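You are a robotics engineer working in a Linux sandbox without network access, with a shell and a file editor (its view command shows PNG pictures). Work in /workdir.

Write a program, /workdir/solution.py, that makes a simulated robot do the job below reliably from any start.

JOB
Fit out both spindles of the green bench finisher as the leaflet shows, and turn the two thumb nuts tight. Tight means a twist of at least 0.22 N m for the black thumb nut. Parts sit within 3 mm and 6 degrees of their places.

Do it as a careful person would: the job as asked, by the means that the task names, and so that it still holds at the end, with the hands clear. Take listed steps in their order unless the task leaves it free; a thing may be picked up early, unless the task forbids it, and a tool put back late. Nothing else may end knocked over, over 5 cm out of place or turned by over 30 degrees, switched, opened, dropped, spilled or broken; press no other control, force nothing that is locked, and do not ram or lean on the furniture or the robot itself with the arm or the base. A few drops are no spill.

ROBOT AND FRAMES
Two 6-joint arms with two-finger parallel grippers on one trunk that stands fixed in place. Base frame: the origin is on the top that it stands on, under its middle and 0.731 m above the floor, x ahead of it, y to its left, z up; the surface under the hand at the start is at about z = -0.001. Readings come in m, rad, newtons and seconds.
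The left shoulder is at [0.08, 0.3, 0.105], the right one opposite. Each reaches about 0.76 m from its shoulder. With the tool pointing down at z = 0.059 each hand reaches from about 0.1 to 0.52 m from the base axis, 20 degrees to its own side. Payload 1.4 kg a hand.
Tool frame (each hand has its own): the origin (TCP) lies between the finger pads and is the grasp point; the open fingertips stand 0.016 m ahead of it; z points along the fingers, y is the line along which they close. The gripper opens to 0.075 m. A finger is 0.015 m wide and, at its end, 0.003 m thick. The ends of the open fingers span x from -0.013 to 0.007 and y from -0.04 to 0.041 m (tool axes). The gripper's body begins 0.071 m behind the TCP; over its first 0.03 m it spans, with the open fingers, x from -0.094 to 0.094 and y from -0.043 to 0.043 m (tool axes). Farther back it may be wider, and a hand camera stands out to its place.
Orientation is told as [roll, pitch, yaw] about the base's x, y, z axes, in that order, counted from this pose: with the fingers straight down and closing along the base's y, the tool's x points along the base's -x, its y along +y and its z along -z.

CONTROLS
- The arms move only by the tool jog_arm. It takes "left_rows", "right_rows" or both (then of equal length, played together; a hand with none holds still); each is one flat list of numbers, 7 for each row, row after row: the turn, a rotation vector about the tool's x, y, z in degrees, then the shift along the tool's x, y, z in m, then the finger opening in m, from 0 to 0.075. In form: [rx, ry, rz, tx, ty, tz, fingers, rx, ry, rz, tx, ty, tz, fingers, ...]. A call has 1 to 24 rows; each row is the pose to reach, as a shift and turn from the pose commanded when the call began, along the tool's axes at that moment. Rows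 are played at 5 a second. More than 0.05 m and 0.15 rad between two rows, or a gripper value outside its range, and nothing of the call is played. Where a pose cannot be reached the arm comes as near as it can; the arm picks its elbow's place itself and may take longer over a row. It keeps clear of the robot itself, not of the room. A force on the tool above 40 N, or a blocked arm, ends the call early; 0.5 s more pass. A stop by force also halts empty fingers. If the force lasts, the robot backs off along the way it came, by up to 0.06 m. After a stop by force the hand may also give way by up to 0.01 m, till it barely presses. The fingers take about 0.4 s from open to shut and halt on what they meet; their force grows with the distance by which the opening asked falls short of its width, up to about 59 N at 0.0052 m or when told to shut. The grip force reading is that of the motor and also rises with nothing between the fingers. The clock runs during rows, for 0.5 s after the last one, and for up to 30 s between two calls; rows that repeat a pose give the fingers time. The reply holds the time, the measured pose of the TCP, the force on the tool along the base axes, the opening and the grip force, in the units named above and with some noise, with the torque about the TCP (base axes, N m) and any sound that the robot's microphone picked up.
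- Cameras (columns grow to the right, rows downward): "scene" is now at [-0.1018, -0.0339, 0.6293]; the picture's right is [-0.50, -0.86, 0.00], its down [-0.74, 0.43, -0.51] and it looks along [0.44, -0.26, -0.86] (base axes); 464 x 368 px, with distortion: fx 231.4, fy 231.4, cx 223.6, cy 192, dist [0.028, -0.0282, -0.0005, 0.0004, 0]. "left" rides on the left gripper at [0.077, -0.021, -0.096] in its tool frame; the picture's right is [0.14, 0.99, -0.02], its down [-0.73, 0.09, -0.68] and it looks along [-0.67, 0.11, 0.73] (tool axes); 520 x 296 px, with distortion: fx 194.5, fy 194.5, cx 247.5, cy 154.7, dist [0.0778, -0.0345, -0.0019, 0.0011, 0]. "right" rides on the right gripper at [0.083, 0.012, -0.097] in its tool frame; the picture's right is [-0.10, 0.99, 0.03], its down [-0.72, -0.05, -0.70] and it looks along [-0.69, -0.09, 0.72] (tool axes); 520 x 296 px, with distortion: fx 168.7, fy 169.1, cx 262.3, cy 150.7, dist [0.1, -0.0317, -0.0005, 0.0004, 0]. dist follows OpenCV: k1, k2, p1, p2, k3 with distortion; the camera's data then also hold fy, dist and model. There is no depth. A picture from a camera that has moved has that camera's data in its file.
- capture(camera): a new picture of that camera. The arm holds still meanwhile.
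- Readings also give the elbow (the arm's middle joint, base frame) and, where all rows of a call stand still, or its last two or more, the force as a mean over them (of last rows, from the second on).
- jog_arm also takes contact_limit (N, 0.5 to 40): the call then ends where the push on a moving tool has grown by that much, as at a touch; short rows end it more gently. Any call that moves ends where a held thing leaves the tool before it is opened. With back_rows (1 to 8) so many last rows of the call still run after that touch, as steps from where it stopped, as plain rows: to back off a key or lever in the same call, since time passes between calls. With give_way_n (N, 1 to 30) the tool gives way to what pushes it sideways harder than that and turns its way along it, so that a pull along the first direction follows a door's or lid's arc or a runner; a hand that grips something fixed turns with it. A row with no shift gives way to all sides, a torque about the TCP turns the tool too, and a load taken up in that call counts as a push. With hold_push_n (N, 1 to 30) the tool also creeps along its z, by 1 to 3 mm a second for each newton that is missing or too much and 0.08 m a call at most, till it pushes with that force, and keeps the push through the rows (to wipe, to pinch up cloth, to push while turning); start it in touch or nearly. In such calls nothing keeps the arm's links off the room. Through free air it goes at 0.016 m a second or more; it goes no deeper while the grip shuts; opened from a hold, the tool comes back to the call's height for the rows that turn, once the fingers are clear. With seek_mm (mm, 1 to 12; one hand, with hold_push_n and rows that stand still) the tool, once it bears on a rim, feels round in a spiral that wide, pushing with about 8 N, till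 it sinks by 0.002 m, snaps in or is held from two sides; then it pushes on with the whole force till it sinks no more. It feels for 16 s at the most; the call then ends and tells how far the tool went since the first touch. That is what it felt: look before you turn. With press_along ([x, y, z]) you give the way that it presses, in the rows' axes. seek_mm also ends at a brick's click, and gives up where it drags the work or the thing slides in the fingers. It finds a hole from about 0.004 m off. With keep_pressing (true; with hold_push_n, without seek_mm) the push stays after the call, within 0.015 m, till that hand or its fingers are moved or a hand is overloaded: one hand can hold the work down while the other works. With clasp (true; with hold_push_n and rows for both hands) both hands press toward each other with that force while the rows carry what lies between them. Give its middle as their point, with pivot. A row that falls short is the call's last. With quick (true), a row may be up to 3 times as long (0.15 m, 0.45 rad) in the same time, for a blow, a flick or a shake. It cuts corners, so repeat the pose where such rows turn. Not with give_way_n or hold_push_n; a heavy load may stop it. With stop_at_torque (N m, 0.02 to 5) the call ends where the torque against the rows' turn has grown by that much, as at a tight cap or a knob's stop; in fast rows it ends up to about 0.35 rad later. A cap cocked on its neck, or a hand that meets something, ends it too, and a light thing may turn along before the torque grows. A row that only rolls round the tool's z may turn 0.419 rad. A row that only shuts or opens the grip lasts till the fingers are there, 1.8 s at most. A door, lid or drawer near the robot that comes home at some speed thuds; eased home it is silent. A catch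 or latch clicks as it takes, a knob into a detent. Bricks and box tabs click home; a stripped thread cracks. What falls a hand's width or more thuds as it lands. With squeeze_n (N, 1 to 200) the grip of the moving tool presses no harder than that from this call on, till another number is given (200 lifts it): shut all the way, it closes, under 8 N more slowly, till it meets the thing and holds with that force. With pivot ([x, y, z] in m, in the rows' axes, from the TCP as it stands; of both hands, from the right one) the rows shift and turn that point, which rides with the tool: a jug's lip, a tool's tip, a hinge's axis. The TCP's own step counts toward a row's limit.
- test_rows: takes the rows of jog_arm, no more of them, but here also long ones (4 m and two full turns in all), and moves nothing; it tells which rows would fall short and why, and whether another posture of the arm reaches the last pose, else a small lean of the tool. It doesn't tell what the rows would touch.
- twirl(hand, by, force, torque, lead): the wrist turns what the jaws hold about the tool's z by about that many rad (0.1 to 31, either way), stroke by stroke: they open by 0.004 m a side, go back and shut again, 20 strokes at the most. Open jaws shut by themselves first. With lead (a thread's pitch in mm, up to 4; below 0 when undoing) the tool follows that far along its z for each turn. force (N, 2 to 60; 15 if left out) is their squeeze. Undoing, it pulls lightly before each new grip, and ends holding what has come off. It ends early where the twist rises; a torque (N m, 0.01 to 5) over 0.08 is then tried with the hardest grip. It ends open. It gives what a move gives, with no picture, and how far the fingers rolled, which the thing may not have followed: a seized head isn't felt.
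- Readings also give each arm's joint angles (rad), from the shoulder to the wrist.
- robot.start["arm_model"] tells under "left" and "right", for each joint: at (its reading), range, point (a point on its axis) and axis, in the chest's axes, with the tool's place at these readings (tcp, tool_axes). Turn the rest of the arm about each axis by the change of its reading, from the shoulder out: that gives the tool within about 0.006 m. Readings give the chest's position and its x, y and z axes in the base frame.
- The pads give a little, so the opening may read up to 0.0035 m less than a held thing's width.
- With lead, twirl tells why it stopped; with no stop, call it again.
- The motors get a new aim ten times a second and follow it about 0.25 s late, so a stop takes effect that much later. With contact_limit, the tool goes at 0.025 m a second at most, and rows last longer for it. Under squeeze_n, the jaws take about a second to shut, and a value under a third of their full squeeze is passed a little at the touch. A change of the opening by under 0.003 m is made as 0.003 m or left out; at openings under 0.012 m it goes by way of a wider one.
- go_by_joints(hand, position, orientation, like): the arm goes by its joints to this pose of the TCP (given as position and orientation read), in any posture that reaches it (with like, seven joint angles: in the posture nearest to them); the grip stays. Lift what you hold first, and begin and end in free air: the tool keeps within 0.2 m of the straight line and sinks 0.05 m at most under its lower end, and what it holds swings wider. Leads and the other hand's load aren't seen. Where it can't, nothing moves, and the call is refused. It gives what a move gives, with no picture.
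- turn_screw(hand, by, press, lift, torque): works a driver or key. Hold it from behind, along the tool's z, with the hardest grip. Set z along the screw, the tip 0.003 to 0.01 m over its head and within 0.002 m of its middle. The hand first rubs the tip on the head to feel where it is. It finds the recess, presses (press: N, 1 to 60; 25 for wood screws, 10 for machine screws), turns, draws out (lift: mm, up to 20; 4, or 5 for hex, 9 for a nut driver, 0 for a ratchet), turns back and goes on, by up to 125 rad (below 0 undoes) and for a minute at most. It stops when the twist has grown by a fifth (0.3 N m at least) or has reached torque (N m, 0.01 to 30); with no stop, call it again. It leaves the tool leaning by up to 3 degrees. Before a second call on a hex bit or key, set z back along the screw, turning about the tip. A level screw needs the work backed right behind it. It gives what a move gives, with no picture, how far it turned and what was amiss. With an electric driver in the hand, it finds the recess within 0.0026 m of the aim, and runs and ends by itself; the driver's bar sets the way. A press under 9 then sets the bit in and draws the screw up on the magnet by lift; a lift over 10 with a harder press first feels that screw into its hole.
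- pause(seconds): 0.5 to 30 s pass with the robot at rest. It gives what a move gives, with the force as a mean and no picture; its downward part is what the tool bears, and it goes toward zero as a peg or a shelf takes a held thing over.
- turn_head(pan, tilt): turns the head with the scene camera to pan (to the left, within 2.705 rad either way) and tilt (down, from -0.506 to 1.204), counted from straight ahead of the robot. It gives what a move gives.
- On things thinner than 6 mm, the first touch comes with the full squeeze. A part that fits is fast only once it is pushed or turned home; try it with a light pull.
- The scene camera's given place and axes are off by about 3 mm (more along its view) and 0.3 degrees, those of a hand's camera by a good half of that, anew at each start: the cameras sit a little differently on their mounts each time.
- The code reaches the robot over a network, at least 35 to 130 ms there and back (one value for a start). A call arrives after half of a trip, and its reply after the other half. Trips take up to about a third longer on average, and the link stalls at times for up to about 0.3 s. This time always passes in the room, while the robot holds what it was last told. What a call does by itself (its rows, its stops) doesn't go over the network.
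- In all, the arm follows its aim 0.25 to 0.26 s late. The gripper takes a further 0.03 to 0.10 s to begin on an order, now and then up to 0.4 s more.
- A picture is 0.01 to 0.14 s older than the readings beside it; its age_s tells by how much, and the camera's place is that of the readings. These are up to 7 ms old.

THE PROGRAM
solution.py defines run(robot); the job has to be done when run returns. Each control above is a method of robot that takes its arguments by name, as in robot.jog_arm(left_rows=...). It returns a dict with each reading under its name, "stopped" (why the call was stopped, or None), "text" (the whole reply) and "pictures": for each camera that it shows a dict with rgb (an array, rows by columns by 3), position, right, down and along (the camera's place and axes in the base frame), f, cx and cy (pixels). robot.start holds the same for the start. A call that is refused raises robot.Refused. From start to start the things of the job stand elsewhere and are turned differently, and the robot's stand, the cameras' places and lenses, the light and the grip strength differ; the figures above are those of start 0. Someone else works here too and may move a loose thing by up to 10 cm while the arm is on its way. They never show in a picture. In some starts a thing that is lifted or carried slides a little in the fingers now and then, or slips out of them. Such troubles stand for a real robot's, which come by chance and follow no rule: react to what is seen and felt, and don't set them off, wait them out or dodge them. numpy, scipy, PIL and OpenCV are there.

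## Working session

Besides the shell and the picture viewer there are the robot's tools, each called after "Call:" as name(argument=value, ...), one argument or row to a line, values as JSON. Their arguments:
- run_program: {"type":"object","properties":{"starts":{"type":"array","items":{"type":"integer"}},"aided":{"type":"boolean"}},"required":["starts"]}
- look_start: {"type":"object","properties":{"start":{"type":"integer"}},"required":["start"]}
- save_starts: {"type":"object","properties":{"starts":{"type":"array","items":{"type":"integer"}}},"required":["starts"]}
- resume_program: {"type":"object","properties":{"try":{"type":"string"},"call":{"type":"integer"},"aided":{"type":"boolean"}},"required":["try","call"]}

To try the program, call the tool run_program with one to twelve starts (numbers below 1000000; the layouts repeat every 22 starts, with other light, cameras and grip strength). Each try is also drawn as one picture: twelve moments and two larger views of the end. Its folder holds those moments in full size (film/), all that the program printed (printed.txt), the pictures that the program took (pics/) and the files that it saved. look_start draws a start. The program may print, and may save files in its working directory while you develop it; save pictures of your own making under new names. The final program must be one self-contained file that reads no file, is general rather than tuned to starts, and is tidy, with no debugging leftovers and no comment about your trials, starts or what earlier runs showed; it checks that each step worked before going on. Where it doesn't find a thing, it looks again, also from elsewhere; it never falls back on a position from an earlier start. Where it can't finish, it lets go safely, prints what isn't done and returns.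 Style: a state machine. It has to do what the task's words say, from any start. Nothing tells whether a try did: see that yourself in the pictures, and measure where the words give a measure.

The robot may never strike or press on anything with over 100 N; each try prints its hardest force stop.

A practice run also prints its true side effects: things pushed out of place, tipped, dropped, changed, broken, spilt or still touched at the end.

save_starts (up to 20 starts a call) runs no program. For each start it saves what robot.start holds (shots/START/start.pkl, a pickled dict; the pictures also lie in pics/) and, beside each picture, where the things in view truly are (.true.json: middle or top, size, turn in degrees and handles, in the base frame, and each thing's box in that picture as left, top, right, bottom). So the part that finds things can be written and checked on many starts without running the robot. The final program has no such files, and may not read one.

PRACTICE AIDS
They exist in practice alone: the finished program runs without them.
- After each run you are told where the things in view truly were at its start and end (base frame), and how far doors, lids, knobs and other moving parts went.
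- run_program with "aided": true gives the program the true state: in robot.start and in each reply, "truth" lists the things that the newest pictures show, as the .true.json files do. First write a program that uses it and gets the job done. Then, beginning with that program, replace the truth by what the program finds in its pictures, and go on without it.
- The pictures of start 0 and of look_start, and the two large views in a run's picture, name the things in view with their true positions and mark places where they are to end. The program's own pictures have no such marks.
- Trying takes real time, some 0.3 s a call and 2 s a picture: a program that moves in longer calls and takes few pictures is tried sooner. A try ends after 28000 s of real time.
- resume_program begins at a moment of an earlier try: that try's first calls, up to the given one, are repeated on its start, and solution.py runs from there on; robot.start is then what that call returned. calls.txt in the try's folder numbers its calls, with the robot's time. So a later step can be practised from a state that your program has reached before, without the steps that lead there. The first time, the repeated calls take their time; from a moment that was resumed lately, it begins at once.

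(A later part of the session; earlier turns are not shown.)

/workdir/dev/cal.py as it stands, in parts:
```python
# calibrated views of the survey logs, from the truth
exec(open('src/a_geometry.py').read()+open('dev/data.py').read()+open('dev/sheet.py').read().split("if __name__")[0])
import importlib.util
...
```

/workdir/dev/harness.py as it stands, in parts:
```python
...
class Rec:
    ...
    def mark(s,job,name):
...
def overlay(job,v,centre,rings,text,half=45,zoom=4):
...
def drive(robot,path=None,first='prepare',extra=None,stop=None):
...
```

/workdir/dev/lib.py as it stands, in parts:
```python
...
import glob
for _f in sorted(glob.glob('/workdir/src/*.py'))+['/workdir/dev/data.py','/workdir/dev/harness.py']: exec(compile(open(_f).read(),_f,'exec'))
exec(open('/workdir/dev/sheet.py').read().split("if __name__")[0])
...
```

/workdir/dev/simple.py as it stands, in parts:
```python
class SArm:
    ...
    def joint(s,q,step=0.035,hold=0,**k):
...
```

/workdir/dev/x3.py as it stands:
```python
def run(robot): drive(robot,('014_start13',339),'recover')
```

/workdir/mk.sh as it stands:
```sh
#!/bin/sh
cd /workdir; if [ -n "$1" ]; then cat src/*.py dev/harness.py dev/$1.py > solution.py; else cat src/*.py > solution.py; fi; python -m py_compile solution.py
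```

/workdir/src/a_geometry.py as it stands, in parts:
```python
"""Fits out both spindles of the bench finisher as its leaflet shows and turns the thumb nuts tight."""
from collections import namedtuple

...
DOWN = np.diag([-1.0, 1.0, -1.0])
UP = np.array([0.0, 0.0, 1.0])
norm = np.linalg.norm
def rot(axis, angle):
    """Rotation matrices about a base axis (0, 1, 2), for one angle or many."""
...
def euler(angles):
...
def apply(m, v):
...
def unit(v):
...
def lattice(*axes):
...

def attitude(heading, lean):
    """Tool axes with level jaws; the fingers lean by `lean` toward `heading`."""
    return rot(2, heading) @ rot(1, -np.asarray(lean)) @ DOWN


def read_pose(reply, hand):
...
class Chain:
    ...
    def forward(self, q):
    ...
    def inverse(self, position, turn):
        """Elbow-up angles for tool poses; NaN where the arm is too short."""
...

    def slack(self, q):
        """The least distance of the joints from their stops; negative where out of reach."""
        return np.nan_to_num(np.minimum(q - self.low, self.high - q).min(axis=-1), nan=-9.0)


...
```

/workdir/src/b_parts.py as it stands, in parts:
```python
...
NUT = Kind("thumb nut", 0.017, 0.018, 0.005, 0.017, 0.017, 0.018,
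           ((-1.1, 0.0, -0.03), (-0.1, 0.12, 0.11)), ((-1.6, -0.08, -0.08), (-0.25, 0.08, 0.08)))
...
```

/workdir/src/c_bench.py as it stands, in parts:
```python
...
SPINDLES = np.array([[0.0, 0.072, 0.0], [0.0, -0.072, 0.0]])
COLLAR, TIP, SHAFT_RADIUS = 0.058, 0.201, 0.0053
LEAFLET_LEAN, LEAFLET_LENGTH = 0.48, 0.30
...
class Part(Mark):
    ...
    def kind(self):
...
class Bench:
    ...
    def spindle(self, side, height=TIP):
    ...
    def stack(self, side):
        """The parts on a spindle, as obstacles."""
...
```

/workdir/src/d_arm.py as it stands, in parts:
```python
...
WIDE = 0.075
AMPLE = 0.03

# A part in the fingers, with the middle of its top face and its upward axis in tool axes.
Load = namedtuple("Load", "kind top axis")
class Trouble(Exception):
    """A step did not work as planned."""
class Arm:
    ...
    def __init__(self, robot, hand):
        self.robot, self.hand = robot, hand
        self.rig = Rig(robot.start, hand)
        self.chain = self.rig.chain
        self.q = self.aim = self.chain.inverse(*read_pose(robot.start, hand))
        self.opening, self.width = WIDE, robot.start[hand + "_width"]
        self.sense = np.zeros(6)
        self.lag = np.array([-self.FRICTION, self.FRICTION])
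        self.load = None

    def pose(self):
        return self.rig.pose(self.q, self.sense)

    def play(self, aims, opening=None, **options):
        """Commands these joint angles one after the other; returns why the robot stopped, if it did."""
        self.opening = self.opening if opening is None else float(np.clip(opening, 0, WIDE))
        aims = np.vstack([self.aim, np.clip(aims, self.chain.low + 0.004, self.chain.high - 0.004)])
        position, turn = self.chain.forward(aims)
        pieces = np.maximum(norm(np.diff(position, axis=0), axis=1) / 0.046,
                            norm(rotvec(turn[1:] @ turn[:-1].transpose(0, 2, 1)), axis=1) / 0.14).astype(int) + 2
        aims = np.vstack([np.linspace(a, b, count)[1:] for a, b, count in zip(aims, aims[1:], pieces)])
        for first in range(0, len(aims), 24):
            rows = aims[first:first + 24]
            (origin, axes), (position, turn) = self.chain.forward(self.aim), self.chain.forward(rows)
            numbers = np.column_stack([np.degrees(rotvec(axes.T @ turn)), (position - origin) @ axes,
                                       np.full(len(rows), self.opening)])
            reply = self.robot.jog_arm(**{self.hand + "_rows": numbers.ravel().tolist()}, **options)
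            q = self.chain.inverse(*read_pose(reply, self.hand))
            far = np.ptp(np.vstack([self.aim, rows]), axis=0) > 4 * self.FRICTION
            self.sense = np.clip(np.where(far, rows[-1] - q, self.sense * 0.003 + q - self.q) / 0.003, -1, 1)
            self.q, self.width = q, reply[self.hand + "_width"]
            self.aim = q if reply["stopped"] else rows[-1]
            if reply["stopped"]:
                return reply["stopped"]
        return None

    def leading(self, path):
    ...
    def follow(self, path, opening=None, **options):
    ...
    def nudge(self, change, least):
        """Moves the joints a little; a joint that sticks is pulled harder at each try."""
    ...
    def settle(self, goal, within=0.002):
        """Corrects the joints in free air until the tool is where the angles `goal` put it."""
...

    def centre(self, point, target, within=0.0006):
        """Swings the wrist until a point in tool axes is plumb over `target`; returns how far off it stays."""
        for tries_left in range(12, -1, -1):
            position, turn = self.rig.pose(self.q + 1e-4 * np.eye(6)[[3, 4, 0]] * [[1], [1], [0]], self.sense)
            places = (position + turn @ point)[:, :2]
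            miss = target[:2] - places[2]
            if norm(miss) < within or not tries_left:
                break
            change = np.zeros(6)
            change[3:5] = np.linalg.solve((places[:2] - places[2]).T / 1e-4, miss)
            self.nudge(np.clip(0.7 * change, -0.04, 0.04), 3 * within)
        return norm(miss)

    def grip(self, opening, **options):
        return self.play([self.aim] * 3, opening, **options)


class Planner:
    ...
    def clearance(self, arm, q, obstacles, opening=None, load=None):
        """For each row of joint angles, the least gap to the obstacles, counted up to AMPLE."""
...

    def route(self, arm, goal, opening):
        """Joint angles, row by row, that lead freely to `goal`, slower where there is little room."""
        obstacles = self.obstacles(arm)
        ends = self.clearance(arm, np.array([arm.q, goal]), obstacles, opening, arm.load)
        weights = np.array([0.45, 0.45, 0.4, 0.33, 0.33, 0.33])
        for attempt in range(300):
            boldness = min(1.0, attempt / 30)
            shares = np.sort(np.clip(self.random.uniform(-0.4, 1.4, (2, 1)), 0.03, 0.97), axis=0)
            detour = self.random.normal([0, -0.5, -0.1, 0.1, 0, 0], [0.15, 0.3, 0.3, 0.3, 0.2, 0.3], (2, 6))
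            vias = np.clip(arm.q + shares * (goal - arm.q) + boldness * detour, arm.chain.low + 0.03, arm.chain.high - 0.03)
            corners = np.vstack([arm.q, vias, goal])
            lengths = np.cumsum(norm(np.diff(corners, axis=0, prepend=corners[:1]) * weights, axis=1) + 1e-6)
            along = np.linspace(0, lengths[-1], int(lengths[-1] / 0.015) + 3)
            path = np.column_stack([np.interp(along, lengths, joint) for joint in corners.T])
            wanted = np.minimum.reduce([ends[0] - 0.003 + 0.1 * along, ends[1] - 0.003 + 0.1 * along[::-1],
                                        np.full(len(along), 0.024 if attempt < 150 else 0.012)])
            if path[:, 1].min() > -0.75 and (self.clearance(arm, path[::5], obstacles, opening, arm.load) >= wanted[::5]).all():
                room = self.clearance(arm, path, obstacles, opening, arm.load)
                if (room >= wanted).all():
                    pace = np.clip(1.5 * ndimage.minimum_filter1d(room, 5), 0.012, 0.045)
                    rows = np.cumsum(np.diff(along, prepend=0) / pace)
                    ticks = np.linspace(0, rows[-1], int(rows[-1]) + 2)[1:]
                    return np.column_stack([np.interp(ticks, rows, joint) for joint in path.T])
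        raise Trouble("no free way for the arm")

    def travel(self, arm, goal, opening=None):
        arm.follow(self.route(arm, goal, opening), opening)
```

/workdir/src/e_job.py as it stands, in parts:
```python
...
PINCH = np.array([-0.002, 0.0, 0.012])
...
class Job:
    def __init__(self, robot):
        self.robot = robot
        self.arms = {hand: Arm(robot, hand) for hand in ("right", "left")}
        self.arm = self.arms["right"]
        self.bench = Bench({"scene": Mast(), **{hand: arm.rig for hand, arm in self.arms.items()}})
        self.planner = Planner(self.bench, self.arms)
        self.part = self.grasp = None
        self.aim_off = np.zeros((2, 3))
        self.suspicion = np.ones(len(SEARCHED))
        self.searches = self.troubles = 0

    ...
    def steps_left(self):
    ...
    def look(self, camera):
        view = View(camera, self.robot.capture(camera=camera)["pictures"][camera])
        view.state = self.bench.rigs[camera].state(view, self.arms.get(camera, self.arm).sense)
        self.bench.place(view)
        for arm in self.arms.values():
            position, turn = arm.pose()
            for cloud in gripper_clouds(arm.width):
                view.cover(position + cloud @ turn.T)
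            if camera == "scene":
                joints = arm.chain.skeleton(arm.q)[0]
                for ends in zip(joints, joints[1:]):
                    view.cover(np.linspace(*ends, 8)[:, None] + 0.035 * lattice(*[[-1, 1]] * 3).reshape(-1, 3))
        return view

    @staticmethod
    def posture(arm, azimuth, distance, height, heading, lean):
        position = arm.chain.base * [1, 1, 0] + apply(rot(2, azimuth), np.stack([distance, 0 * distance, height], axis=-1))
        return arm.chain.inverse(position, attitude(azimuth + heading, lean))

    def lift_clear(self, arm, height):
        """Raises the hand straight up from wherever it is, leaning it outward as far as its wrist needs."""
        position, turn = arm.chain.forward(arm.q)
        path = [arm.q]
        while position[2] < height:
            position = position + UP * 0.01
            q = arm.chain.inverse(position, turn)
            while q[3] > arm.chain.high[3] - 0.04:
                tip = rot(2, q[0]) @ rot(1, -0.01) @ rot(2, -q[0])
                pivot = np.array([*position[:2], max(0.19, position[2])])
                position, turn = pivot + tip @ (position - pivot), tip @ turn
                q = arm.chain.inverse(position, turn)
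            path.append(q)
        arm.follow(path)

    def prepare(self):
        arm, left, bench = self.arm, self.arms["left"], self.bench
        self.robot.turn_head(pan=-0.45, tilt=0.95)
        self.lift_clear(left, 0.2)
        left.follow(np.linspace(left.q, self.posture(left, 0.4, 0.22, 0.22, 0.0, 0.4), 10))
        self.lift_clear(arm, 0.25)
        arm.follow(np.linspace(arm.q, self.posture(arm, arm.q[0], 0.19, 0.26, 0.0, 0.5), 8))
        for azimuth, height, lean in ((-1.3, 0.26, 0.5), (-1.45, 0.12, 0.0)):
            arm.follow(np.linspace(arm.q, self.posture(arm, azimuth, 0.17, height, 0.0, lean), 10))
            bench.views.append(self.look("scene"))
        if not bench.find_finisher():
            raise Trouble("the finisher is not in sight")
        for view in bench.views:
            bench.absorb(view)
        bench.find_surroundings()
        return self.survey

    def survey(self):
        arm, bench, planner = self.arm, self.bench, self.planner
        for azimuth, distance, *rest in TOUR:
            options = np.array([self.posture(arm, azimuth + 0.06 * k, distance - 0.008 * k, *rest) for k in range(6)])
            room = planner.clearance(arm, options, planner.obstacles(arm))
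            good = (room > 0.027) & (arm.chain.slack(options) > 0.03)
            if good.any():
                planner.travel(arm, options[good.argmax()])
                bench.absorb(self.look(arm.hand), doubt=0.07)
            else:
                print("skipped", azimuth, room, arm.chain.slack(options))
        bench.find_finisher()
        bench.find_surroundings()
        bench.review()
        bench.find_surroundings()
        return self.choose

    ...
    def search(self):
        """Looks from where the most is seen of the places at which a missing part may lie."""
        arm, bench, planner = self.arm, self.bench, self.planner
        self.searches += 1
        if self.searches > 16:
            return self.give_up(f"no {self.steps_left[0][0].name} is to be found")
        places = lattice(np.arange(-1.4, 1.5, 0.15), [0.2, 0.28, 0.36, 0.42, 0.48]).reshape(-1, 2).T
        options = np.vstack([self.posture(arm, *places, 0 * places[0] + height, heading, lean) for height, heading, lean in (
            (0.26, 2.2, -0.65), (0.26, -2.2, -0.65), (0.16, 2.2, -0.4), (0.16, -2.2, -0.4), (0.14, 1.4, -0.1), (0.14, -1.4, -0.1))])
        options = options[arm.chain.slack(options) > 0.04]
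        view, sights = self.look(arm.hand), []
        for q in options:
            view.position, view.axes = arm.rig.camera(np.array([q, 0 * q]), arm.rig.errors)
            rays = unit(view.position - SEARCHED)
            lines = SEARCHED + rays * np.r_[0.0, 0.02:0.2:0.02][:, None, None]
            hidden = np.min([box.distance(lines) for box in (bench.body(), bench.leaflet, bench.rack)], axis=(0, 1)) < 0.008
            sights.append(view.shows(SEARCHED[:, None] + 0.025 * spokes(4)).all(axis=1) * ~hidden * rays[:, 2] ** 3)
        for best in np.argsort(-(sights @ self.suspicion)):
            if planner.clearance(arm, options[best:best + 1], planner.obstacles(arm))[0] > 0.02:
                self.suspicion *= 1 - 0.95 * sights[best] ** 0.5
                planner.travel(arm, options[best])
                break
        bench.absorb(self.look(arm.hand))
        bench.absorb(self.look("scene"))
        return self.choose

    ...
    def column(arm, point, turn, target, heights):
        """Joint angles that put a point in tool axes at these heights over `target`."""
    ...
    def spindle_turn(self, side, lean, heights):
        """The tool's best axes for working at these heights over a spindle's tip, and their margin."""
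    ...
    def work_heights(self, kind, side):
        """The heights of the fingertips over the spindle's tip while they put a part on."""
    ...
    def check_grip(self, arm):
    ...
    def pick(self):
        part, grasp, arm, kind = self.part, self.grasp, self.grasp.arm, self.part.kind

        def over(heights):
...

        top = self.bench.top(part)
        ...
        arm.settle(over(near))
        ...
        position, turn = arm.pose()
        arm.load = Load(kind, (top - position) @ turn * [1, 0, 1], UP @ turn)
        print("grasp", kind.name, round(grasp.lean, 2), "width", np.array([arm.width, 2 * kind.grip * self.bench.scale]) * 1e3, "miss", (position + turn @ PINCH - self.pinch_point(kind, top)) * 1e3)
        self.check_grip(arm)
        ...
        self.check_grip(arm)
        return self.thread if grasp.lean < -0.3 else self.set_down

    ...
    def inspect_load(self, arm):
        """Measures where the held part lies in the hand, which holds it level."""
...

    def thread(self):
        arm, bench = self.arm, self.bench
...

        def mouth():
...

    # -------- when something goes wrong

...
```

```bash
cd /workdir && python - <<'E'
import re
def sub(f,a,b):
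    s=open(f).read(); assert s.count(a)==1,(f,a,s.count(a)); open(f,'w').write(s.replace(a,b))
sub('src/a_geometry.py','''    def slack(self, q):
''','''    def posture(self, polar):
        """Angles for the TCP's azimuth, distance and height from the arm's foot, and its heading, lean and roll."""
        azimuth, distance, height, heading, lean, roll = np.moveaxis(np.asarray(polar, float), -1, 0)
        position = self.base * [1, 1, 0] + apply(rot(2, azimuth), np.stack([distance, 0 * distance, height], axis=-1))
        return self.inverse(position, euler(np.stack([roll, -lean, azimuth + heading], axis=-1)) @ DOWN)

    def polar(self, q):
        position, turn = self.forward(q)
        x, y = (position - self.base)[:2]
        roll, pitch, heading = Rotation.from_matrix(rot(2, -np.arctan2(y, x)) @ turn @ DOWN).as_euler("xyz")
        return np.array([np.arctan2(y, x), np.hypot(x, y), position[2], heading, -pitch, roll])

    def slack(self, q):
''')
s=open('src/d_arm.py').read()
a=s.index('    def route(self'); b=s.index('    def travel(self')
s=s[:a]+'''    def level_ways(self, arm, goal):
        """Ways within the joints' ranges on which a load stays level, the shortest and lowest first."""
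        first, last, count = arm.chain.polar(arm.q), arm.chain.polar(goal), 1500
        shares = np.sort(np.clip(self.random.uniform(-0.5, 1.5, (count, 3, 3)), 0, 1), axis=1)[..., [0, 0, 1, 2, 0, 0]]
        detours = self.random.normal([0, -0.01, 0.04, 0, 0, 0], [0.25, 0.06, 0.04, 0.2, 0, 0], (count, 3, 6))
        vias = shares * (last - first) + detours * np.linspace(0, 1, count)[:, None, None]
        corners = first + np.concatenate([0 * vias[:, :1], vias, 0 * vias[:, :1] + last - first], axis=1)
        polar = np.linspace(corners[:, :-1], corners[:, 1:], 8, axis=2).reshape(count, -1, 6)
        ways = arm.chain.posture(polar)
        slack = arm.chain.slack(ways)
        good = slack.min(axis=1) >= min(0.02, slack[0, 0], slack[0, -1]) - 0.005
        cost = np.sum(norm(np.diff(ways[good], axis=1) * LEVERS, axis=2) * (0.15 + polar[good, 1:, 2]), axis=1)
        return ways[good][np.argsort(cost)[:400]]

    def any_ways(self, arm, goal):
        """Ways by the joints, with ever wider detours."""
        shares = np.sort(np.clip(self.random.uniform(-0.4, 1.4, (200, 2, 1)), 0.03, 0.97), axis=1)
        detours = self.random.normal([0, -0.5, -0.1, 0.1, 0, 0], [0.15, 0.3, 0.3, 0.3, 0.2, 0.3], (200, 2, 6))
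        vias = arm.q + shares * (goal - arm.q) + detours * np.minimum(np.arange(200) / 30, 1)[:, None, None]
        vias = np.clip(vias, arm.chain.low + 0.03, arm.chain.high - 0.03)
        return [np.vstack([arm.q, pair, goal]) for pair in vias if pair[:, 1].min() > -0.75]

    def route(self, arm, goal, opening):
        """Joint angles, row by row, that lead freely to `goal`, slower where there is little room."""
        obstacles = self.obstacles(arm)
        ends = self.clearance(arm, np.array([arm.q, goal]), obstacles, opening, arm.load) - 0.003
        for ways, margin in itertools.product([self.level_ways, self.any_ways][not arm.load:], (0.022, 0.012)):
            for corners in ways(arm, goal):
                lengths = np.cumsum(norm(np.diff(corners, axis=0, prepend=corners[:1]) * LEVERS, axis=1) + 1e-6)
                along = np.linspace(0, lengths[-1], int(lengths[-1] / 0.015) + 3)
                path = resample(corners, lengths, along)
                wanted = np.minimum(margin, np.minimum(ends[0] + 0.08 * along, ends[1] + 0.08 * along[::-1]))
                if (self.clearance(arm, path[::5], obstacles, opening, arm.load) >= wanted[::5]).all():
                    room = self.clearance(arm, path, obstacles, opening, arm.load)
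                    if (room >= wanted).all():
                        pace = np.clip(2 * ndimage.minimum_filter1d(room, 5), 0.012, 0.032 if arm.load else 0.045)
                        rows = np.cumsum(np.diff(along, prepend=0) / pace)
                        return resample(path, rows, np.linspace(0, rows[-1], int(rows[-1]) + 2)[1:])
        raise Trouble("no free way for the arm")

'''+s[b:]
s=s.replace('''AMPLE = 0.03
''','''AMPLE = 0.03
LEVERS = np.array([0.45, 0.45, 0.4, 0.33, 0.33, 0.3])
''')
a=s.index('    def centre(self'); b=s.index('    def grip(self')
s=s[:a]+'''    def place_of(self, point):
        position, turn = self.pose()
        return position + turn @ point

    def rates(self, point):
        """How fast a point in tool axes moves with each joint."""
        position, turn = self.rig.pose(self.q + 1e-4 * np.eye(6), self.sense)
        return (position + turn @ point - self.place_of(point)) / 1e-4

    def landing(self, point, level):
        """Where a point in tool axes meets a level when the shoulder alone moves."""
        place, way = self.place_of(point), self.rates(point)[SHOULDER]
        return place + way * (level - place[2]) / way[2]

    def dip(self, point, level):
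        """Brings a point in tool axes to a nearby level by the shoulder alone, while friction holds the other joints."""
        drop = level - self.place_of(point)[2]
        steps = np.linspace(0, drop / self.rates(point)[SHOULDER, 2], int(abs(drop) / 0.003) + 2)[1:]
        self.follow(self.q + steps[:, None] * np.eye(6)[SHOULDER])

    def take_aim(self, point, target, within=0.0005):
        """Swings the wrist until a point in tool axes will land on `target`."""
        for _ in range(6):
            if norm(self.landing(point, target[2]) - target) < within:
                break
            change = np.zeros(6)
            change[3:5] = np.linalg.solve(self.rates(point)[[3, 4, SHOULDER]].T, target - self.place_of(point))[:2]
            self.nudge(np.clip(0.7 * change, -0.04, 0.04), 2.5 * within)

'''+s[b:]
s=s.replace('''LEVERS =''','''SHOULDER = 1
LEVERS =''')
s=s.replace('''            self.aim = q if reply["stopped"] else rows[-1]
            if reply["stopped"]:
                return reply["stopped"]
        return None
''','''            self.twist = reply[self.hand + "_wrist_torque"][2]
            self.aim = q if reply["stopped"] else rows[-1]
            if reply["stopped"]:
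                self.aim_known = False
                return reply["stopped"]
        return None

    def renew_aim(self):
        """After a stop the commanded pose is only roughly known: commands the present one anew."""
        position, turn = self.chain.forward(self.q)
        reply = self.robot.go_by_joints(hand=self.hand, position=position.tolist(),
                                        orientation=Rotation.from_matrix(turn @ DOWN).as_euler("xyz").tolist())
        self.aim, self.aim_known = self.q, not reply["stopped"]
        self.q = self.chain.inverse(*read_pose(reply, self.hand))
''').replace('''        self.load = None

    def pose''','''        self.load = None
        self.twist = 0.0
        self.aim_known = True

    def pose''')
open('src/d_arm.py','w').write(s)
sub('src/a_geometry.py','from collections import namedtuple','import itertools\nfrom collections import namedtuple')
sub('src/a_geometry.py','def attitude(','''def resample(rows, known, wanted):
    return np.column_stack([np.interp(wanted, known, column) for column in rows.T])


def attitude(''')
s=open('src/e_job.py').read()
a=s.index('    @staticmethod\n    def posture'); b=s.index('    def lift_clear')
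s=s[:a]+s[b:]
s=s.replace('self.posture(left, 0.4, 0.22, 0.22, 0.0, 0.4)','left.chain.posture([0.4, 0.22, 0.22, 0, 0.4, 0])').replace('self.posture(arm, arm.q[0], 0.19, 0.26, 0.0, 0.5)','arm.chain.posture([arm.q[0], 0.19, 0.26, 0, 0.5, 0])').replace('self.posture(arm, azimuth, 0.17, height, 0.0, lean)','arm.chain.posture([azimuth, 0.17, height, 0, lean, 0])')
s=s.replace('np.array([self.posture(arm, azimuth + 0.06 * k, distance - 0.008 * k, *rest) for k in range(6)])','arm.chain.posture([[azimuth + 0.06 * k, distance - 0.008 * k, *rest, 0] for k in range(6)])')
a=s.index('        places = lattice(np.arange(-1.4'); b=s.index('        options = options[arm.chain.slack')
s=s[:a]+'''        places = lattice(np.arange(-1.4, 1.5, 0.15), [0.2, 0.28, 0.36, 0.42, 0.48]).reshape(-1, 2)
        options = arm.chain.posture([[*place, height, way * heading, lean, 0] for place in places for way in (-1, 1)
                                     for height, heading, lean in ((0.26, 2.2, -0.65), (0.16, 2.2, -0.4), (0.14, 1.4, -0.1))])
'''+s[b:]
s=s.replace("UP @ turn)\n        print(\"grasp\"","unit(UP @ turn * [1, 0, 1]))\n        print(\"grasp\"")
s=s.replace("return self.thread if grasp.lean","return self.carry if grasp.lean")
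s=s.replace("self.part = self.grasp = None\n        self.aim_off = np.zeros((2, 3))","self.part = self.grasp = self.turn = self.tip = None\n        self.felt = {}")
a=s.index('    def thread(self'); b=s.index('    # -------- when something goes wrong')
s=s[:a]+'''    def mouth(self):
        """The lower end of the held part's hole, in tool axes."""
        load = self.arm.load
        return load.top - load.axis * load.kind.height * self.bench.scale

    def over_tip(self, levels):
        return self.column(self.arm, self.mouth(), self.turn, self.tip, levels)

    def depth(self):
        return self.tip[2] - self.arm.place_of(self.mouth())[2]

    def carry(self):
        arm, (kind, side) = self.arm, self.steps_left[0]
        lean = np.arctan2(-arm.load.axis[0], -arm.load.axis[2])
        self.turn, _ = self.spindle_turn(side, lean, self.work_heights(kind, side))
        self.tip = self.bench.spindle(side)
        self.planner.travel(arm, self.over_tip(0.014))
        self.check_grip(arm)
        return self.thread

    def thread(self):
        """Dips the part onto the spindle's tip, each time where the hole most likely is, until it goes on."""
        arm, bench, (kind, side) = self.arm, self.bench, self.steps_left[0]
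        felt = self.felt.setdefault((side, round(arm.q[5] / 2)), [])
        self.tip = bench.spindle(side) + np.sum(felt, axis=0) / (len(felt) + 0.3)
        places = self.tip + lattice(*[np.arange(-0.009, 0.0091, 0.0002)] * 2, [0.0])
        odds = (1 + (norm(places - self.tip, axis=2) / (0.002 if felt else 0.003)) ** 2) ** -2.5
        touched = []
        for attempt in range(45):
            if attempt % 5 == 0:
                v = self.inspect_load(arm)
                overlay(self, v, self.tip, [(self.tip, .0045), (arm.place_of(arm.load.top), kind.face * bench.scale)], kind.name, 40, 3)
            if attempt == 0:
                arm.settle(self.over_tip(0.008))
            level = np.median(touched) if touched else self.tip[2]
            target = np.array([*places.reshape(-1, 3)[ndimage.gaussian_filter(odds, 3).argmax(), :2], level])
            arm.take_aim(self.mouth(), target)
            landing = arm.landing(self.mouth(), level)
            arm.dip(self.mouth(), level - (0.006 if touched else 0.009))
            self.check_grip(arm)
            reached = arm.place_of(self.mouth())
            print("   try", *((p - bench.spindle(side)) * 1e3 for p in (target, landing, reached)), (arm.aim - arm.q)[1] * 1e3, TRUE(self, kind, side))
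            if reached[2] < level - (0.003 if touched else 0.0055):
                self.tip = landing
                felt.append(landing - bench.spindle(side))
                return None if kind == NUT else self.slide_down
            touched.append(reached[2])
            odds *= 1 - 0.85 * np.exp(-(norm((places - landing)[..., :2], axis=2) / 0.0011) ** 4)
            arm.dip(self.mouth(), reached[2] + 0.005)
        raise Trouble(f"the {kind.name} does not go onto its spindle")

    def slide_down(self):
        arm, bench, (kind, side) = self.arm, self.bench, self.steps_left[0]
        heights = self.work_heights(kind, side)
        deepest = heights[0] - heights[-1] - 0.014
        for depth, pace in ((min(deepest, 0.03), 0.003), (deepest, 0.01)):
            arm.follow(self.over_tip(-np.r_[self.depth():depth:pace, depth]))
            print("   down", depth * 1e3, (arm.place_of(self.mouth()) - bench.spindle(side)) * 1e3, TRUE(self, kind, side))
        arm.grip(arm.width + 0.014)
        way_up = self.over_tip(np.linspace(-deepest, 0.014, 7))
        arm.load = None
        bench.stacks[side].append(kind)
        arm.follow(way_up)
        return self.choose

'''+s[b:]
open('src/e_job.py','w').write(s)
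sub('src/c_bench.py','0.058, 0.201, 0.0053','0.058, 0.200, 0.0053')
E
python - <<'E'
import pickle
L=pickle.load(open('/workdir/runs/014_start13/log.pkl','rb'))
for t in L[20][2]['truth']:
    if 'finisher' in t['name'] or 'nut' in t['name'] or 'spindle' in t['name']: print(t)
print(L[0][2].keys())
E
```

```text
{'name': 'black thumb nut', 'centre': [0.286, -0.377, 0.001], 'size': [0.036, 0.036, 0.019], 'yaw': -143.0, 'tilt': 0, 'foot_top_z': [-0.008, 0.011]}
{'name': 'black thumb nut', 'centre': [0.429, -0.525, 0.001], 'size': [0.036, 0.036, 0.019], 'yaw': -51.0, 'tilt': 0, 'foot_top_z': [-0.008, 0.011]}
{'name': 'finisher leaflet', 'centre': [0.616, -0.306, 0.129], 'size': [0.435, 0.2, 0.275], 'yaw': -90.0, 'tilt': 0, 'foot_top_z': [-0.008, 0.267]}
dict_keys(['stopped', 'text', 'clock', 'left_position', 'left_orientation', 'left_ft_force', 'left_wrist_torque', 'left_width', 'left_grip_force', 'left_joint angles', 'left_elbow', 'right_position', 'right_orientation', 'right_ft_force', 'right_wrist_torque', 'right_width', 'right_grip_force', 'right_joint angles', 'right_elbow', 'chest position', 'chest axes', 'head pan, tilt', 'taken', 'truth', 'pictures', 'arm_model'])
```

```bash
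cd /workdir && cat >> dev/harness.py <<'E'
def TRUE(job,kind=None,side=None):
    r=job.robot.log[-1][2];p=job.arm.pose()[0]
    T=[t for t in r.get('truth',[]) if norm(np.array(t['centre'])-p)<.06 and kind.name.split()[-1] in t['name']]
    if not T: return ''
    t=min(T,key=lambda t:norm(np.array(t['centre'])-p));return (np.array(t['centre'])*1e3).round().astype(int).tolist(),t['tilt'],t['yaw']
E
cat > dev/sub.py <<'E'
def sub(f,a,b):
    f='/workdir/src/'+{'a':'a_geometry','b':'b_parts','c':'c_bench','d':'d_arm','e':'e_job'}[f]+'.py'
    s=open(f).read(); assert s.count(a)==1,(f,a,s.count(a)); open(f,'w').write(s.replace(a,b))
def between(f,a,b,new):
    f='/workdir/src/'+{'a':'a_geometry','b':'b_parts','c':'c_bench','d':'d_arm','e':'e_job'}[f]+'.py'
    s=open(f).read(); i=s.index(a); j=s.index(b,i+1) if b else len(s); open(f,'w').write(s[:i]+new+s[j:])
E
python - <<'E'
exec(open('/workdir/dev/sub.py').read())
sub('e','''        for arm in self.arms.values():
            if arm.load:''','''        for arm in self.arms.values():
            if not arm.aim_known:
                arm.renew_aim()
            if arm.load:''')
E
echo "def run(robot): drive(robot,('014_start13',308),'choose')" > dev/x3.py; ./mk.sh x3; grep -c . runs/014_start13/calls.txt
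```

```text
339
```

Call:
resume_program(
  try="014_start13",
  call=308,
  aided=true,
)

```text
start 13: the program ran to its end; ended at 854 s after 196 calls; force stops 0; side effects: fn nut0 is still touched; picture: runs/016_start13/film.png
truly, at the start (base frame, m): steel flange middle [0.231, -0.089, -0.003], turned -75.0 degrees; red sanding drum middle [0.277, -0.244, 0.009], turned 131.0 degrees; yellow sanding drum middle [0.127, -0.004, 0.007], turned 142.0 degrees; blue spacer middle [0.25, -0.035, 0.0], turned -59.0 degrees; brass burnishing disc middle [0.375, -0.034, 0.0], turned 179.0 degrees; steel flange middle [0.246, -0.461, -0.003], turned -171.0 degrees; steel flange middle [0.24, -0.172, -0.003], turned -138.0 degrees; black round brush middle [0.16, -0.389, 0.011], turned 180.0 degrees; white felt mop middle [0.131, -0.073, 0.002], turned 71.0 degrees; blue spacer middle [0.429, -0.084, 0.0], turned 21.0 degrees; brown round brush middle [0.344, -0.559, 0.011], turned -101.0 degrees; steel flange middle [0.173, -0.599, -0.003], turned 23.0 degrees; black thumb nut middle [0.286, -0.377, 0.001], turned -143.0 degrees; black thumb nut middle [0.429, -0.525, 0.001], turned -51.0 degrees; pink heel cup middle [0.462, 0.292, 0.019], turned 0.0 degrees; pink buckle strap middle [0.468, 0.205, 0.024], turned 0.0 degrees
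truly, at the end (base frame, m): steel flange middle [0.387, -0.382, 0.181], turned 136.0 degrees; red sanding drum middle [0.387, -0.23, 0.08], turned -131.0 degrees; yellow sanding drum middle [0.387, -0.23, 0.127], turned -4.0 degrees; brass burnishing disc middle [0.387, -0.23, 0.166], turned 103.0 degrees; steel flange middle [0.387, -0.23, 0.18], turned 35.0 degrees; black round brush middle [0.387, -0.382, 0.082], turned -14.0 degrees; white felt mop middle [0.387, -0.381, 0.112], turned -5.0 degrees; brown round brush middle [0.387, -0.381, 0.157], turned -93.0 degrees; black thumb nut middle [0.387, -0.23, 0.205], turned -135.0 degrees; black thumb nut middle [0.429, -0.525, 0.001], turned -51.0 degrees; right black outsole middle [0.308, 0.295, 0.011], turned 0.0 degrees; finisher leaflet middle [0.62, -0.306, 0.129], turned -90.0 degrees; pink heel cup middle [0.462, 0.292, 0.019], turned 0.0 degrees; right cork midsole middle [0.308, 0.197, -0.002], turned 0.0 degrees; pink buckle strap middle [0.468, 0.205, 0.024], turned 0.0 degrees; left black outsole middle [0.308, 0.664, 0.011], turned 0.0 degrees
grasp brown brush 0.5 width [36.8 38.1] miss [ 3.4 -1.7  2.9]
@ 333 grasp brown brush -0.53 width [36.8 38.1] miss [ 2.3 -0.7  0.3]
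   load 0.74 [ 0.4 -0.   4.2] [-0.5 -0.2  8.3]
   try [0. 0. 0.] [-0.7  0.6  0. ] [  2.3  -1.5 -10.2] 15.596811127745303 ([388, -384, 216], 4, -94.0)
   down 30.0 [  1.3  -0.3 -28.8] ([386, -382, 198], 2, -93.0)
   down 64.50933792636442 [  1.4   0.5 -64.5] ([387, -382, 163], 1, -93.0)
@ 357 grasp spacer 0.1 width [24.4 26.4] miss [ 1.8  0.2 -2.8]
@ 374 grasp spacer -0.44 width [24.8 26.4] miss [-1.2  0.5 -0.4]
   load 0.66 [ 1.6 -0.   1.8] [3.3 0.5 0.4]
   try [0. 0. 0.] [-0.1  0.4  0. ] [ 3.2  0.4 -7.5] 20.182592085688412 ([388, -228, 202], 4, -165.0)
   down 30.0 [  1.8  -1.2 -25. ] ([387, -230, 185], 2, -166.0)
   down 60.2868803517928 [  1.3  -0.6 -57.9] ([387, -230, 152], 1, -165.0)
@ 396 grasp brass disc -0.38 width [44.  45.5] miss [-1.   0.6  0.6]
   load 0.79 [0.9 0.  1.5] [-2.3 -0.5  4.6]
   try [0. 0. 0.] [-0.3  0.4  0. ] [ 3.3  0.3 -3.4] 33.81888787889294 ([390, -228, 211], 3, 102.0)
   try [ 0.6 -0.8 -3.4] [ 0.  -0.9 -3.4] [ 2.6 -1.2 -9.5] 18.63005064492973 ([389, -230, 204], 5, 102.0)
   down 30.0 [  0.7  -0.7 -33.3] ([387, -229, 181], 1, 102.0)
   down 44.427261358512546 [  0.6  -0.6 -48.7] ([387, -229, 166], 0, 103.0)
@ 429 grasp flange -0.38 width [39.2 40.2] miss [-0.7 -1.  -0.7]
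   load 0.76 [-0.9 -0.   6.2] [-1.  -0.   6.2]
   try [ 0.  -0.7 -2.6] [ 0.2 -1.1 -2.6] [  3.5  -0.2 -11.5] 17.63730740942253 ([389, -231, 198], 3, 35.0)
   down 27.508945683293206 [  2.2  -1.1 -29. ] ([387, -231, 181], 2, 34.0)
   down 27.508945683293206 [  1.9  -1.  -28.9] ([387, -230, 181], 2, 34.0)
@ 462 grasp flange -0.38 width [39.2 40.2] miss [-0.3 -0.4 -0.4]
   load 0.71 [-0.2  0.   6.8] [-0.7  0.5  6.6]
   try [-0.6  0.5  0. ] [-1.1  0.3  0. ] [  4.   -0.9 -11.2] 11.02497816686894 ([388, -383, 198], 4, 135.0)
   down 26.45590324938499 [  2.4  -0.6 -27.1] ([387, -382, 182], 3, 137.0)
   down 26.45590324938499 [  1.9  -0.4 -27.3] ([387, -382, 182], 3, 136.0)
@ 488 grasp thumb nut -0.38 width [34. 36.] miss [ 0.2  0.3 -0.9]
   load 0.65 [ 3.  -0.  -1.6] [ 2.4 -0.4  0.3]
   try [ 0.1 -0.9 -2.6] [-0.6 -0.2 -2.6] [  1.    0.1 -10. ] 25.388057137684093 ([387, -230, 205], 0, -135.0)
@ 504
```

```bash
cd /workdir && cat > dev/x4.py <<'E'
def extra(job,robot):
    a,B=job.arm,job.bench;side=0
    def rep(t):
        r=robot.log[-1][2];p,R=a.pose()
        print(t,robot.n,(a.place_of(PINCH)-B.spindle(side))*1e3,'w%.1f'%(a.width*1e3),'lag',((a.aim-a.q)*1e3).round().astype(int),r['right_ft_force'],'tz',r['right_wrist_torque'][2],TRUE(job,NUT),r['text'].split('heard')[1][:30] if 'heard' in r['text'] else '')
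    a.follow(job.over_tip([-.009,-.010]));rep('on')
    up=job.over_tip(np.linspace(-.01,.02,4))
    a.grip(.05);rep('open');a.load=None;a.follow(up);rep('up')
    overlay(job,job.look('right'),job.tip,[],'top',40,4)
    a.renew_aim();rep('renew')
    c=job.tip+UP*(-.006+.0055)
    az=np.arctan2(*(c-a.chain.base)[1::-1])
    def at(h,dz=0): return job.column(a,PINCH,attitude(az+np.asarray(h),.55+0*np.asarray(h)),c,dz)
    H=np.linspace(1.2,-1.2,13);print(a.chain.slack(at(H))*100)
    job.planner.travel(a,at(.9,.035),.05);a.follow(at(.9,[.02,.01,0]));a.settle(at(.9));rep('at')
    overlay(job,job.look('right'),job.tip,[],'side',40,4)
    for k in range(3):
        a.grip(0,squeeze_n=12);rep('grip')
        a.follow(at(np.linspace(.9,0,9)));rep('half')
        a.follow(at(np.linspace(0,-.9,9)));rep('end')
        a.grip(.048);rep('open')
        a.follow(at(np.linspace(-.9,.9,15)));a.settle(at(.9))
    overlay(job,job.look('right'),job.tip,[],'side',40,4)
    job.c=c;robot.mark(job,'nut')
def run(robot): drive(robot,('016_start13',504),None,extra)
E
./mk.sh x4
```

```text
(no output)
```

Call:
resume_program(
  try="016_start13",
  call=504,
  aided=true,
)

```text
start 13: the program ran to its end; ended at 916 s after 34 calls; force stops 0; side effects: the hand isn't clear of fn flange10; picture: runs/017_start13/film.png
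truly, at the start (base frame, m): steel flange middle [0.231, -0.089, -0.003], turned -75.0 degrees; red sanding drum middle [0.277, -0.244, 0.009], turned 131.0 degrees; yellow sanding drum middle [0.127, -0.004, 0.007], turned 142.0 degrees; blue spacer middle [0.25, -0.035, 0.0], turned -59.0 degrees; brass burnishing disc middle [0.375, -0.034, 0.0], turned 179.0 degrees; steel flange middle [0.246, -0.461, -0.003], turned -171.0 degrees; steel flange middle [0.24, -0.172, -0.003], turned -138.0 degrees; black round brush middle [0.16, -0.389, 0.011], turned 180.0 degrees; white felt mop middle [0.131, -0.073, 0.002], turned 71.0 degrees; blue spacer middle [0.429, -0.084, 0.0], turned 21.0 degrees; brown round brush middle [0.344, -0.559, 0.011], turned -101.0 degrees; steel flange middle [0.173, -0.599, -0.003], turned 23.0 degrees; black thumb nut middle [0.286, -0.377, 0.001], turned -143.0 degrees; black thumb nut middle [0.429, -0.525, 0.001], turned -51.0 degrees; pink heel cup middle [0.462, 0.292, 0.019], turned 0.0 degrees; pink buckle strap middle [0.468, 0.205, 0.024], turned 0.0 degrees
truly, at the end (base frame, m): steel flange middle [0.387, -0.382, 0.181], turned 132.0 degrees; red sanding drum middle [0.387, -0.23, 0.08], turned -131.0 degrees; blue spacer middle [0.387, -0.23, 0.15], turned -168.0 degrees; yellow sanding drum middle [0.387, -0.23, 0.127], turned -4.0 degrees; blue spacer middle [0.387, -0.23, 0.105], turned 109.0 degrees; brass burnishing disc middle [0.387, -0.23, 0.166], turned 103.0 degrees; steel flange middle [0.387, -0.23, 0.18], turned 34.0 degrees; black round brush middle [0.387, -0.382, 0.082], turned -14.0 degrees; white felt mop middle [0.387, -0.381, 0.112], turned -5.0 degrees; brown round brush middle [0.387,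 -0.382, 0.157], turned -93.0 degrees; black thumb nut middle [0.387, -0.23, 0.203], turned -83.0 degrees; black thumb nut middle [0.429, -0.525, 0.001], turned -51.0 degrees; right black outsole middle [0.308, 0.295, 0.011], turned 0.0 degrees; finisher leaflet middle [0.62, -0.306, 0.129], turned -90.0 degrees; pink heel cup middle [0.462, 0.292, 0.019], turned 0.0 degrees; right cork midsole middle [0.308, 0.197, -0.002], turned 0.0 degrees
on 505 [ 2.1 -1.  -4.7] w34.0 lag [ -2 -23  25 -22  18 -22] [7.9, -1.1, 5.8] tz 0.09 ([387, -230, 205], 0, -135.0) 
open 506 [ 0.6 -0.7 -6.4] w50.0 lag [ -2 -20  16 -19  19  -6] [4.6, 0.3, 4.2] tz -0.03 ([387, -230, 205], 0, -135.0) 
up 507 [-0.2 -0.3 21.8] w50.0 lag [  4  19 -25  27  17  10] [-5.8, 0.5, -4.4] tz 0.04 ([387, -230, 205], 0, -135.0) 
renew 509 [-0.5 -0.8 21.9] w50.0 lag [ 2  0  1 -2  1  1] [-1.1, -0.2, -1.1] tz 0.02 ([387, -230, 205], 0, -135.0) 
[-1.6 12.4 24.7 34.6 41.7 46.  47.4 46.  41.7 34.5 24.7 12.4 -1.6]
at 513 [-0.  -1.5 -4.8] w50.0 lag [  5 -23 -15 -22 -22  -9] [-0.4, -0.2, -2.2] tz -0.05 ([387, -230, 205], 0, -135.0) 
grip 515 [ 0.9 -1.5 -4.5] w34.4 lag [  5 -21 -17 -16 -22 -10] [2.3, -0.7, -0.7] tz -0.06 ([387, -230, 205], 0, -135.0) 
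half 516 [-0.6 -0.4 -4.7] w34.4 lag [  4 -25  18 -26  20  29] [4.7, 0.0, 3.7] tz 0.13 ([387, -230, 204], 0, 175.0) 
end 517 [ 0.6  1.9 -5. ] w34.4 lag [  4  20 -24  36  27  27] [-3.5, -2.5, 0.1] tz 0.14 ([387, -230, 204], 0, 124.0) 
open 518 [-2.   0.2 -5.5] w48.4 lag [  4  20 -25  23  21  10] [-5.7, -2.6, -4.7] tz 0.07 ([387, -230, 204], 0, 123.0) 
grip 522 [ 1.6 -1.1 -3.9] w35.2 lag [ -7 -18 -17 -10 -23  -7] [-0.9, 1.7, -0.4] tz -0.07 ([387, -230, 204], 0, 123.0) 
half 523 [ 0.8 -0.1 -4.5] w35.2 lag [  4 -23  15 -17  18  26] [4.9, -0.6, 3.6] tz 0.14 ([387, -230, 204], 0, 72.0) 
end 524 [ 1.5  1.  -4.2] w35.2 lag [  5  17 -19  35  22  28] [-3.2, -2.8, 0.8] tz 0.12 ([387, -230, 204], 0, 21.0) 
open 525 [-1.1 -0.5 -5.1] w48.4 lag [  5  15 -19  19  16   6] [-3.4, -3.1, -3.8] tz 0.08 ([387, -230, 204], 0, 21.0) 
grip 528 [ 1.2 -0.4 -4.4] w34.4 lag [ -6  11 -16  23 -24  -6] [-5.4, 1.6, 1.1] tz -0.1 ([387, -230, 204], 0, 20.0) 
half 529 [ 1.3  0.1 -4.6] w34.4 lag [  6 -24  14 -14  23  30] [5.8, 0.4, 3.5] tz 0.17 ([387, -230, 203], 0, -31.0) 
end 530 [ 1.8  0.9 -4.9] w34.4 lag [  5  16 -21  37  22  30] [-3.6, -2.9, 0.1] tz 0.17 ([387, -230, 203], 0, -83.0) 
open 531 [-0.5 -0.6 -5.2] w48.4 lag [  6  13 -17  19  16   9] [-3.9, -3.4, -3.5] tz 0.11 ([387, -230, 203], 0, -83.0) 
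== checkpoint nut 538
```

```bash
cd /workdir && python - <<'E'
s=open('dev/x4.py').read()
a=s.index("    a.follow(job.over_tip([-.009");b=s.index("def run(")
s=s[:a]+'''    c=job.c-UP*.001
    az=np.arctan2(*(c-a.chain.base)[1::-1])
    def at(h,dz=0): return job.column(a,PINCH,attitude(az+np.asarray(h),.55+0*np.asarray(h)),c,dz)
    a.follow(at(np.array([1.,1.1])))
    for k in range(18):
        a.grip(0,squeeze_n=12)
        a.follow(at(np.linspace(1.1,-1.1,17)));rep('end');t=a.twist
        a.grip(.048);print('      ',a.twist)
        c=c-UP*.0007
        a.follow(at(np.linspace(-1.1,1.1,17)));a.settle(at(1.1))
        if t>.3: break
    overlay(job,job.look('right'),job.tip,[],'side',40,4)
    job.c=c;robot.mark(job,'nut')
    a.grip(0,squeeze_n=45);rep('grip')
    for h in np.arange(1.08,.8,-.02):
        a.follow(at(np.array([h])));rep('t%.2f'%h)
def run(robot): drive(robot,('017_start13',538),None,extra)
'''
open('dev/x4.py','w').write(s)
E
./mk.sh x4
```

```text
(no output)
```

Call:
resume_program(
  try="017_start13",
  call=538,
  aided=true,
)

```text
start 13: the program ran to its end; ended at 1205 s after 132 calls; force stops 0; side effects: fn flange10 is still touched; picture: runs/018_start13/film.png
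truly, at the start (base frame, m): steel flange middle [0.231, -0.089, -0.003], turned -75.0 degrees; red sanding drum middle [0.277, -0.244, 0.009], turned 131.0 degrees; yellow sanding drum middle [0.127, -0.004, 0.007], turned 142.0 degrees; blue spacer middle [0.25, -0.035, 0.0], turned -59.0 degrees; brass burnishing disc middle [0.375, -0.034, 0.0], turned 179.0 degrees; steel flange middle [0.246, -0.461, -0.003], turned -171.0 degrees; steel flange middle [0.24, -0.172, -0.003], turned -138.0 degrees; black round brush middle [0.16, -0.389, 0.011], turned 180.0 degrees; white felt mop middle [0.131, -0.073, 0.002], turned 71.0 degrees; blue spacer middle [0.429, -0.084, 0.0], turned 21.0 degrees; brown round brush middle [0.344, -0.559, 0.011], turned -101.0 degrees; steel flange middle [0.173, -0.599, -0.003], turned 23.0 degrees; black thumb nut middle [0.286, -0.377, 0.001], turned -143.0 degrees; black thumb nut middle [0.429, -0.525, 0.001], turned -51.0 degrees; pink heel cup middle [0.462, 0.292, 0.019], turned 0.0 degrees; pink buckle strap middle [0.468, 0.205, 0.024], turned 0.0 degrees
truly, at the end (base frame, m): steel flange middle [0.387, -0.382, 0.181], turned 132.0 degrees; red sanding drum middle [0.387, -0.23, 0.08], turned -140.0 degrees; blue spacer middle [0.388, -0.23, 0.15], turned 177.0 degrees; yellow sanding drum middle [0.387, -0.23, 0.128], turned -13.0 degrees; blue spacer middle [0.387, -0.23, 0.105], turned 100.0 degrees; brass burnishing disc middle [0.388, -0.23, 0.166], turned 50.0 degrees; steel flange middle [0.387, -0.23, 0.18], turned -17.0 degrees; black round brush middle [0.387, -0.382, 0.082], turned -14.0 degrees; white felt mop middle [0.387, -0.381, 0.112], turned -5.0 degrees; brown round brush middle [0.387,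 -0.382, 0.157], turned -93.0 degrees; black thumb nut middle [0.387, -0.23, 0.197], turned -17.0 degrees; black thumb nut middle [0.429, -0.525, 0.001], turned -51.0 degrees; right black outsole middle [0.308, 0.295, 0.011], turned 0.0 degrees; finisher leaflet middle [0.62, -0.306, 0.129], turned -90.0 degrees; pink heel cup middle [0.462, 0.292, 0.019], turned 0.0 degrees; right cork midsole middle [0.308, 0.197, -0.002], turned 0.0 degrees
0) 
       0.03
end 631 [  1.    0.9 -14.4] w38.4 lag [  4  22 -23  37  18  20] [-5.6, -3.4, -0.2] tz 0.08 ([387, -230, 197], 0, -17.0) 
       0.07
end 636 [  1.7   0.  -15.8] w38.4 lag [  7  19 -21  36  20  20] [-4.4, -3.6, 0.0] tz 0.08 ([387, -230, 197], 0, -17.0) 
       0.07
end 645 [  1.6   0.1 -16.7] w38.4 lag [  9  11 -12  27  24  22] [-4.3, -3.5, 0.3] tz 0.09 ([387, -230, 197], 0, -17.0) 
       0.08
end 650 [  2.4  -0.7 -14.8] w38.4 lag [  6  20 -16  35  12  22] [-3.6, -4.7, 0.0] tz 0.07 ([387, -230, 197], 0, -17.0) 
       0.08
== checkpoint nut 654
grip 655 [  0.9   0.2 -16.9] w38.0 lag [ -7  14 -17  24 -21  -8] [-4.3, 1.6, -0.2] tz -0.05 ([387, -230, 197], 0, -17.0) 
t1.08 656 [  1.5   0.3 -16.9] w38.0 lag [ -6 -27  24 -22 -20  18] [5.7, -0.3, 4.5] tz 0.08 ([387, -230, 197], 0, -17.0) 
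t1.06 657 [  1.6   0.7 -17. ] w38.0 lag [  3 -25  21 -18  19  18] [5.5, -1.1, 3.9] tz 0.03 ([387, -230, 197], 0, -17.0) 
t1.04 658 [  1.8   0.8 -16.9] w38.0 lag [  3 -23  18 -14  21  16] [5.7, -0.8, 4.7] tz 0.06 ([387, -230, 197], 0, -17.0) 
t1.02 659 [  1.9   0.6 -17. ] w38.0 lag [  4 -18  11  -7  23  15] [6.9, -0.2, 4.6] tz 0.09 ([387, -230, 197], 0, -17.0) 
t1.00 660 [  1.3   0.2 -16.9] w38.0 lag [  7 -29  25  22  24  22] [6.3, -1.1, 3.7] tz 0.1 ([387, -230, 197], 0, -17.0) 
t0.98 661 [  1.4  -0.3 -16.9] w38.0 lag [  6 -21  17 -14  18  11] [5.9, -1.5, 4.3] tz 0.1 ([387, -230, 197], 0, -17.0) 
t0.96 662 [  1.8  -0.2 -16.9] w38.0 lag [  6 -26  22 -19  22  15] [5.9, -1.9, 4.0] tz 0.04 ([387, -230, 197], 0, -17.0) 
t0.94 663 [  1.8  -0.4 -17. ] w38.0 lag [  8 -23  18 -15  23  17] [5.6, -1.8, 4.0] tz 0.08 ([387, -230, 197], 0, -17.0) 
t0.92 664 [  2.1  -0.5 -16.8] w38.0 lag [ 11 -25  20 -17  27  18] [6.3, -1.1, 4.4] tz 0.08 ([387, -230, 197], 0, -17.0) 
t0.90 665 [  1.8  -0.4 -17.1] w38.0 lag [  6 -20  14 -11  18  16] [3.3, -0.5, 1.5] tz 0.1 ([387, -230, 197], 0, -17.0) 
t0.88 666 [  1.6  -0.6 -17.2] w38.0 lag [  4 -22  16  -2  18  13] [4.7, -1.9, 2.8] tz 0.08 ([387, -230, 197], 0, -17.0) 
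t0.86 667 [  0.8  -0.3 -16.9] w38.0 lag [  6 -26  23   0  19  15] [6.9, -2.6, 3.7] tz 0.1 ([387, -230, 197], 0, -17.0) 
t0.84 668 [  1.1  -0.4 -16.9] w38.0 lag [  6 -21  16 -15  22  11] [6.6, -1.3, 3.3] tz 0.08 ([387, -230, 197], 0, -17.0) 
t0.82 669 [  1.1  -0.4 -17. ] w38.0 lag [  8 -28  24 -13  22  19] [5.1, -2.3, 3.8] tz 0.12 ([387, -230, 197], 0, -17.0) 
t0.80 670 [  1.3  -0.3 -17. ] w38.0 lag [  3 -24  21 -19  13  10] [6.0, -2.2, 3.6] tz 0.07 ([387, -230, 197], 0, -17.0)
```

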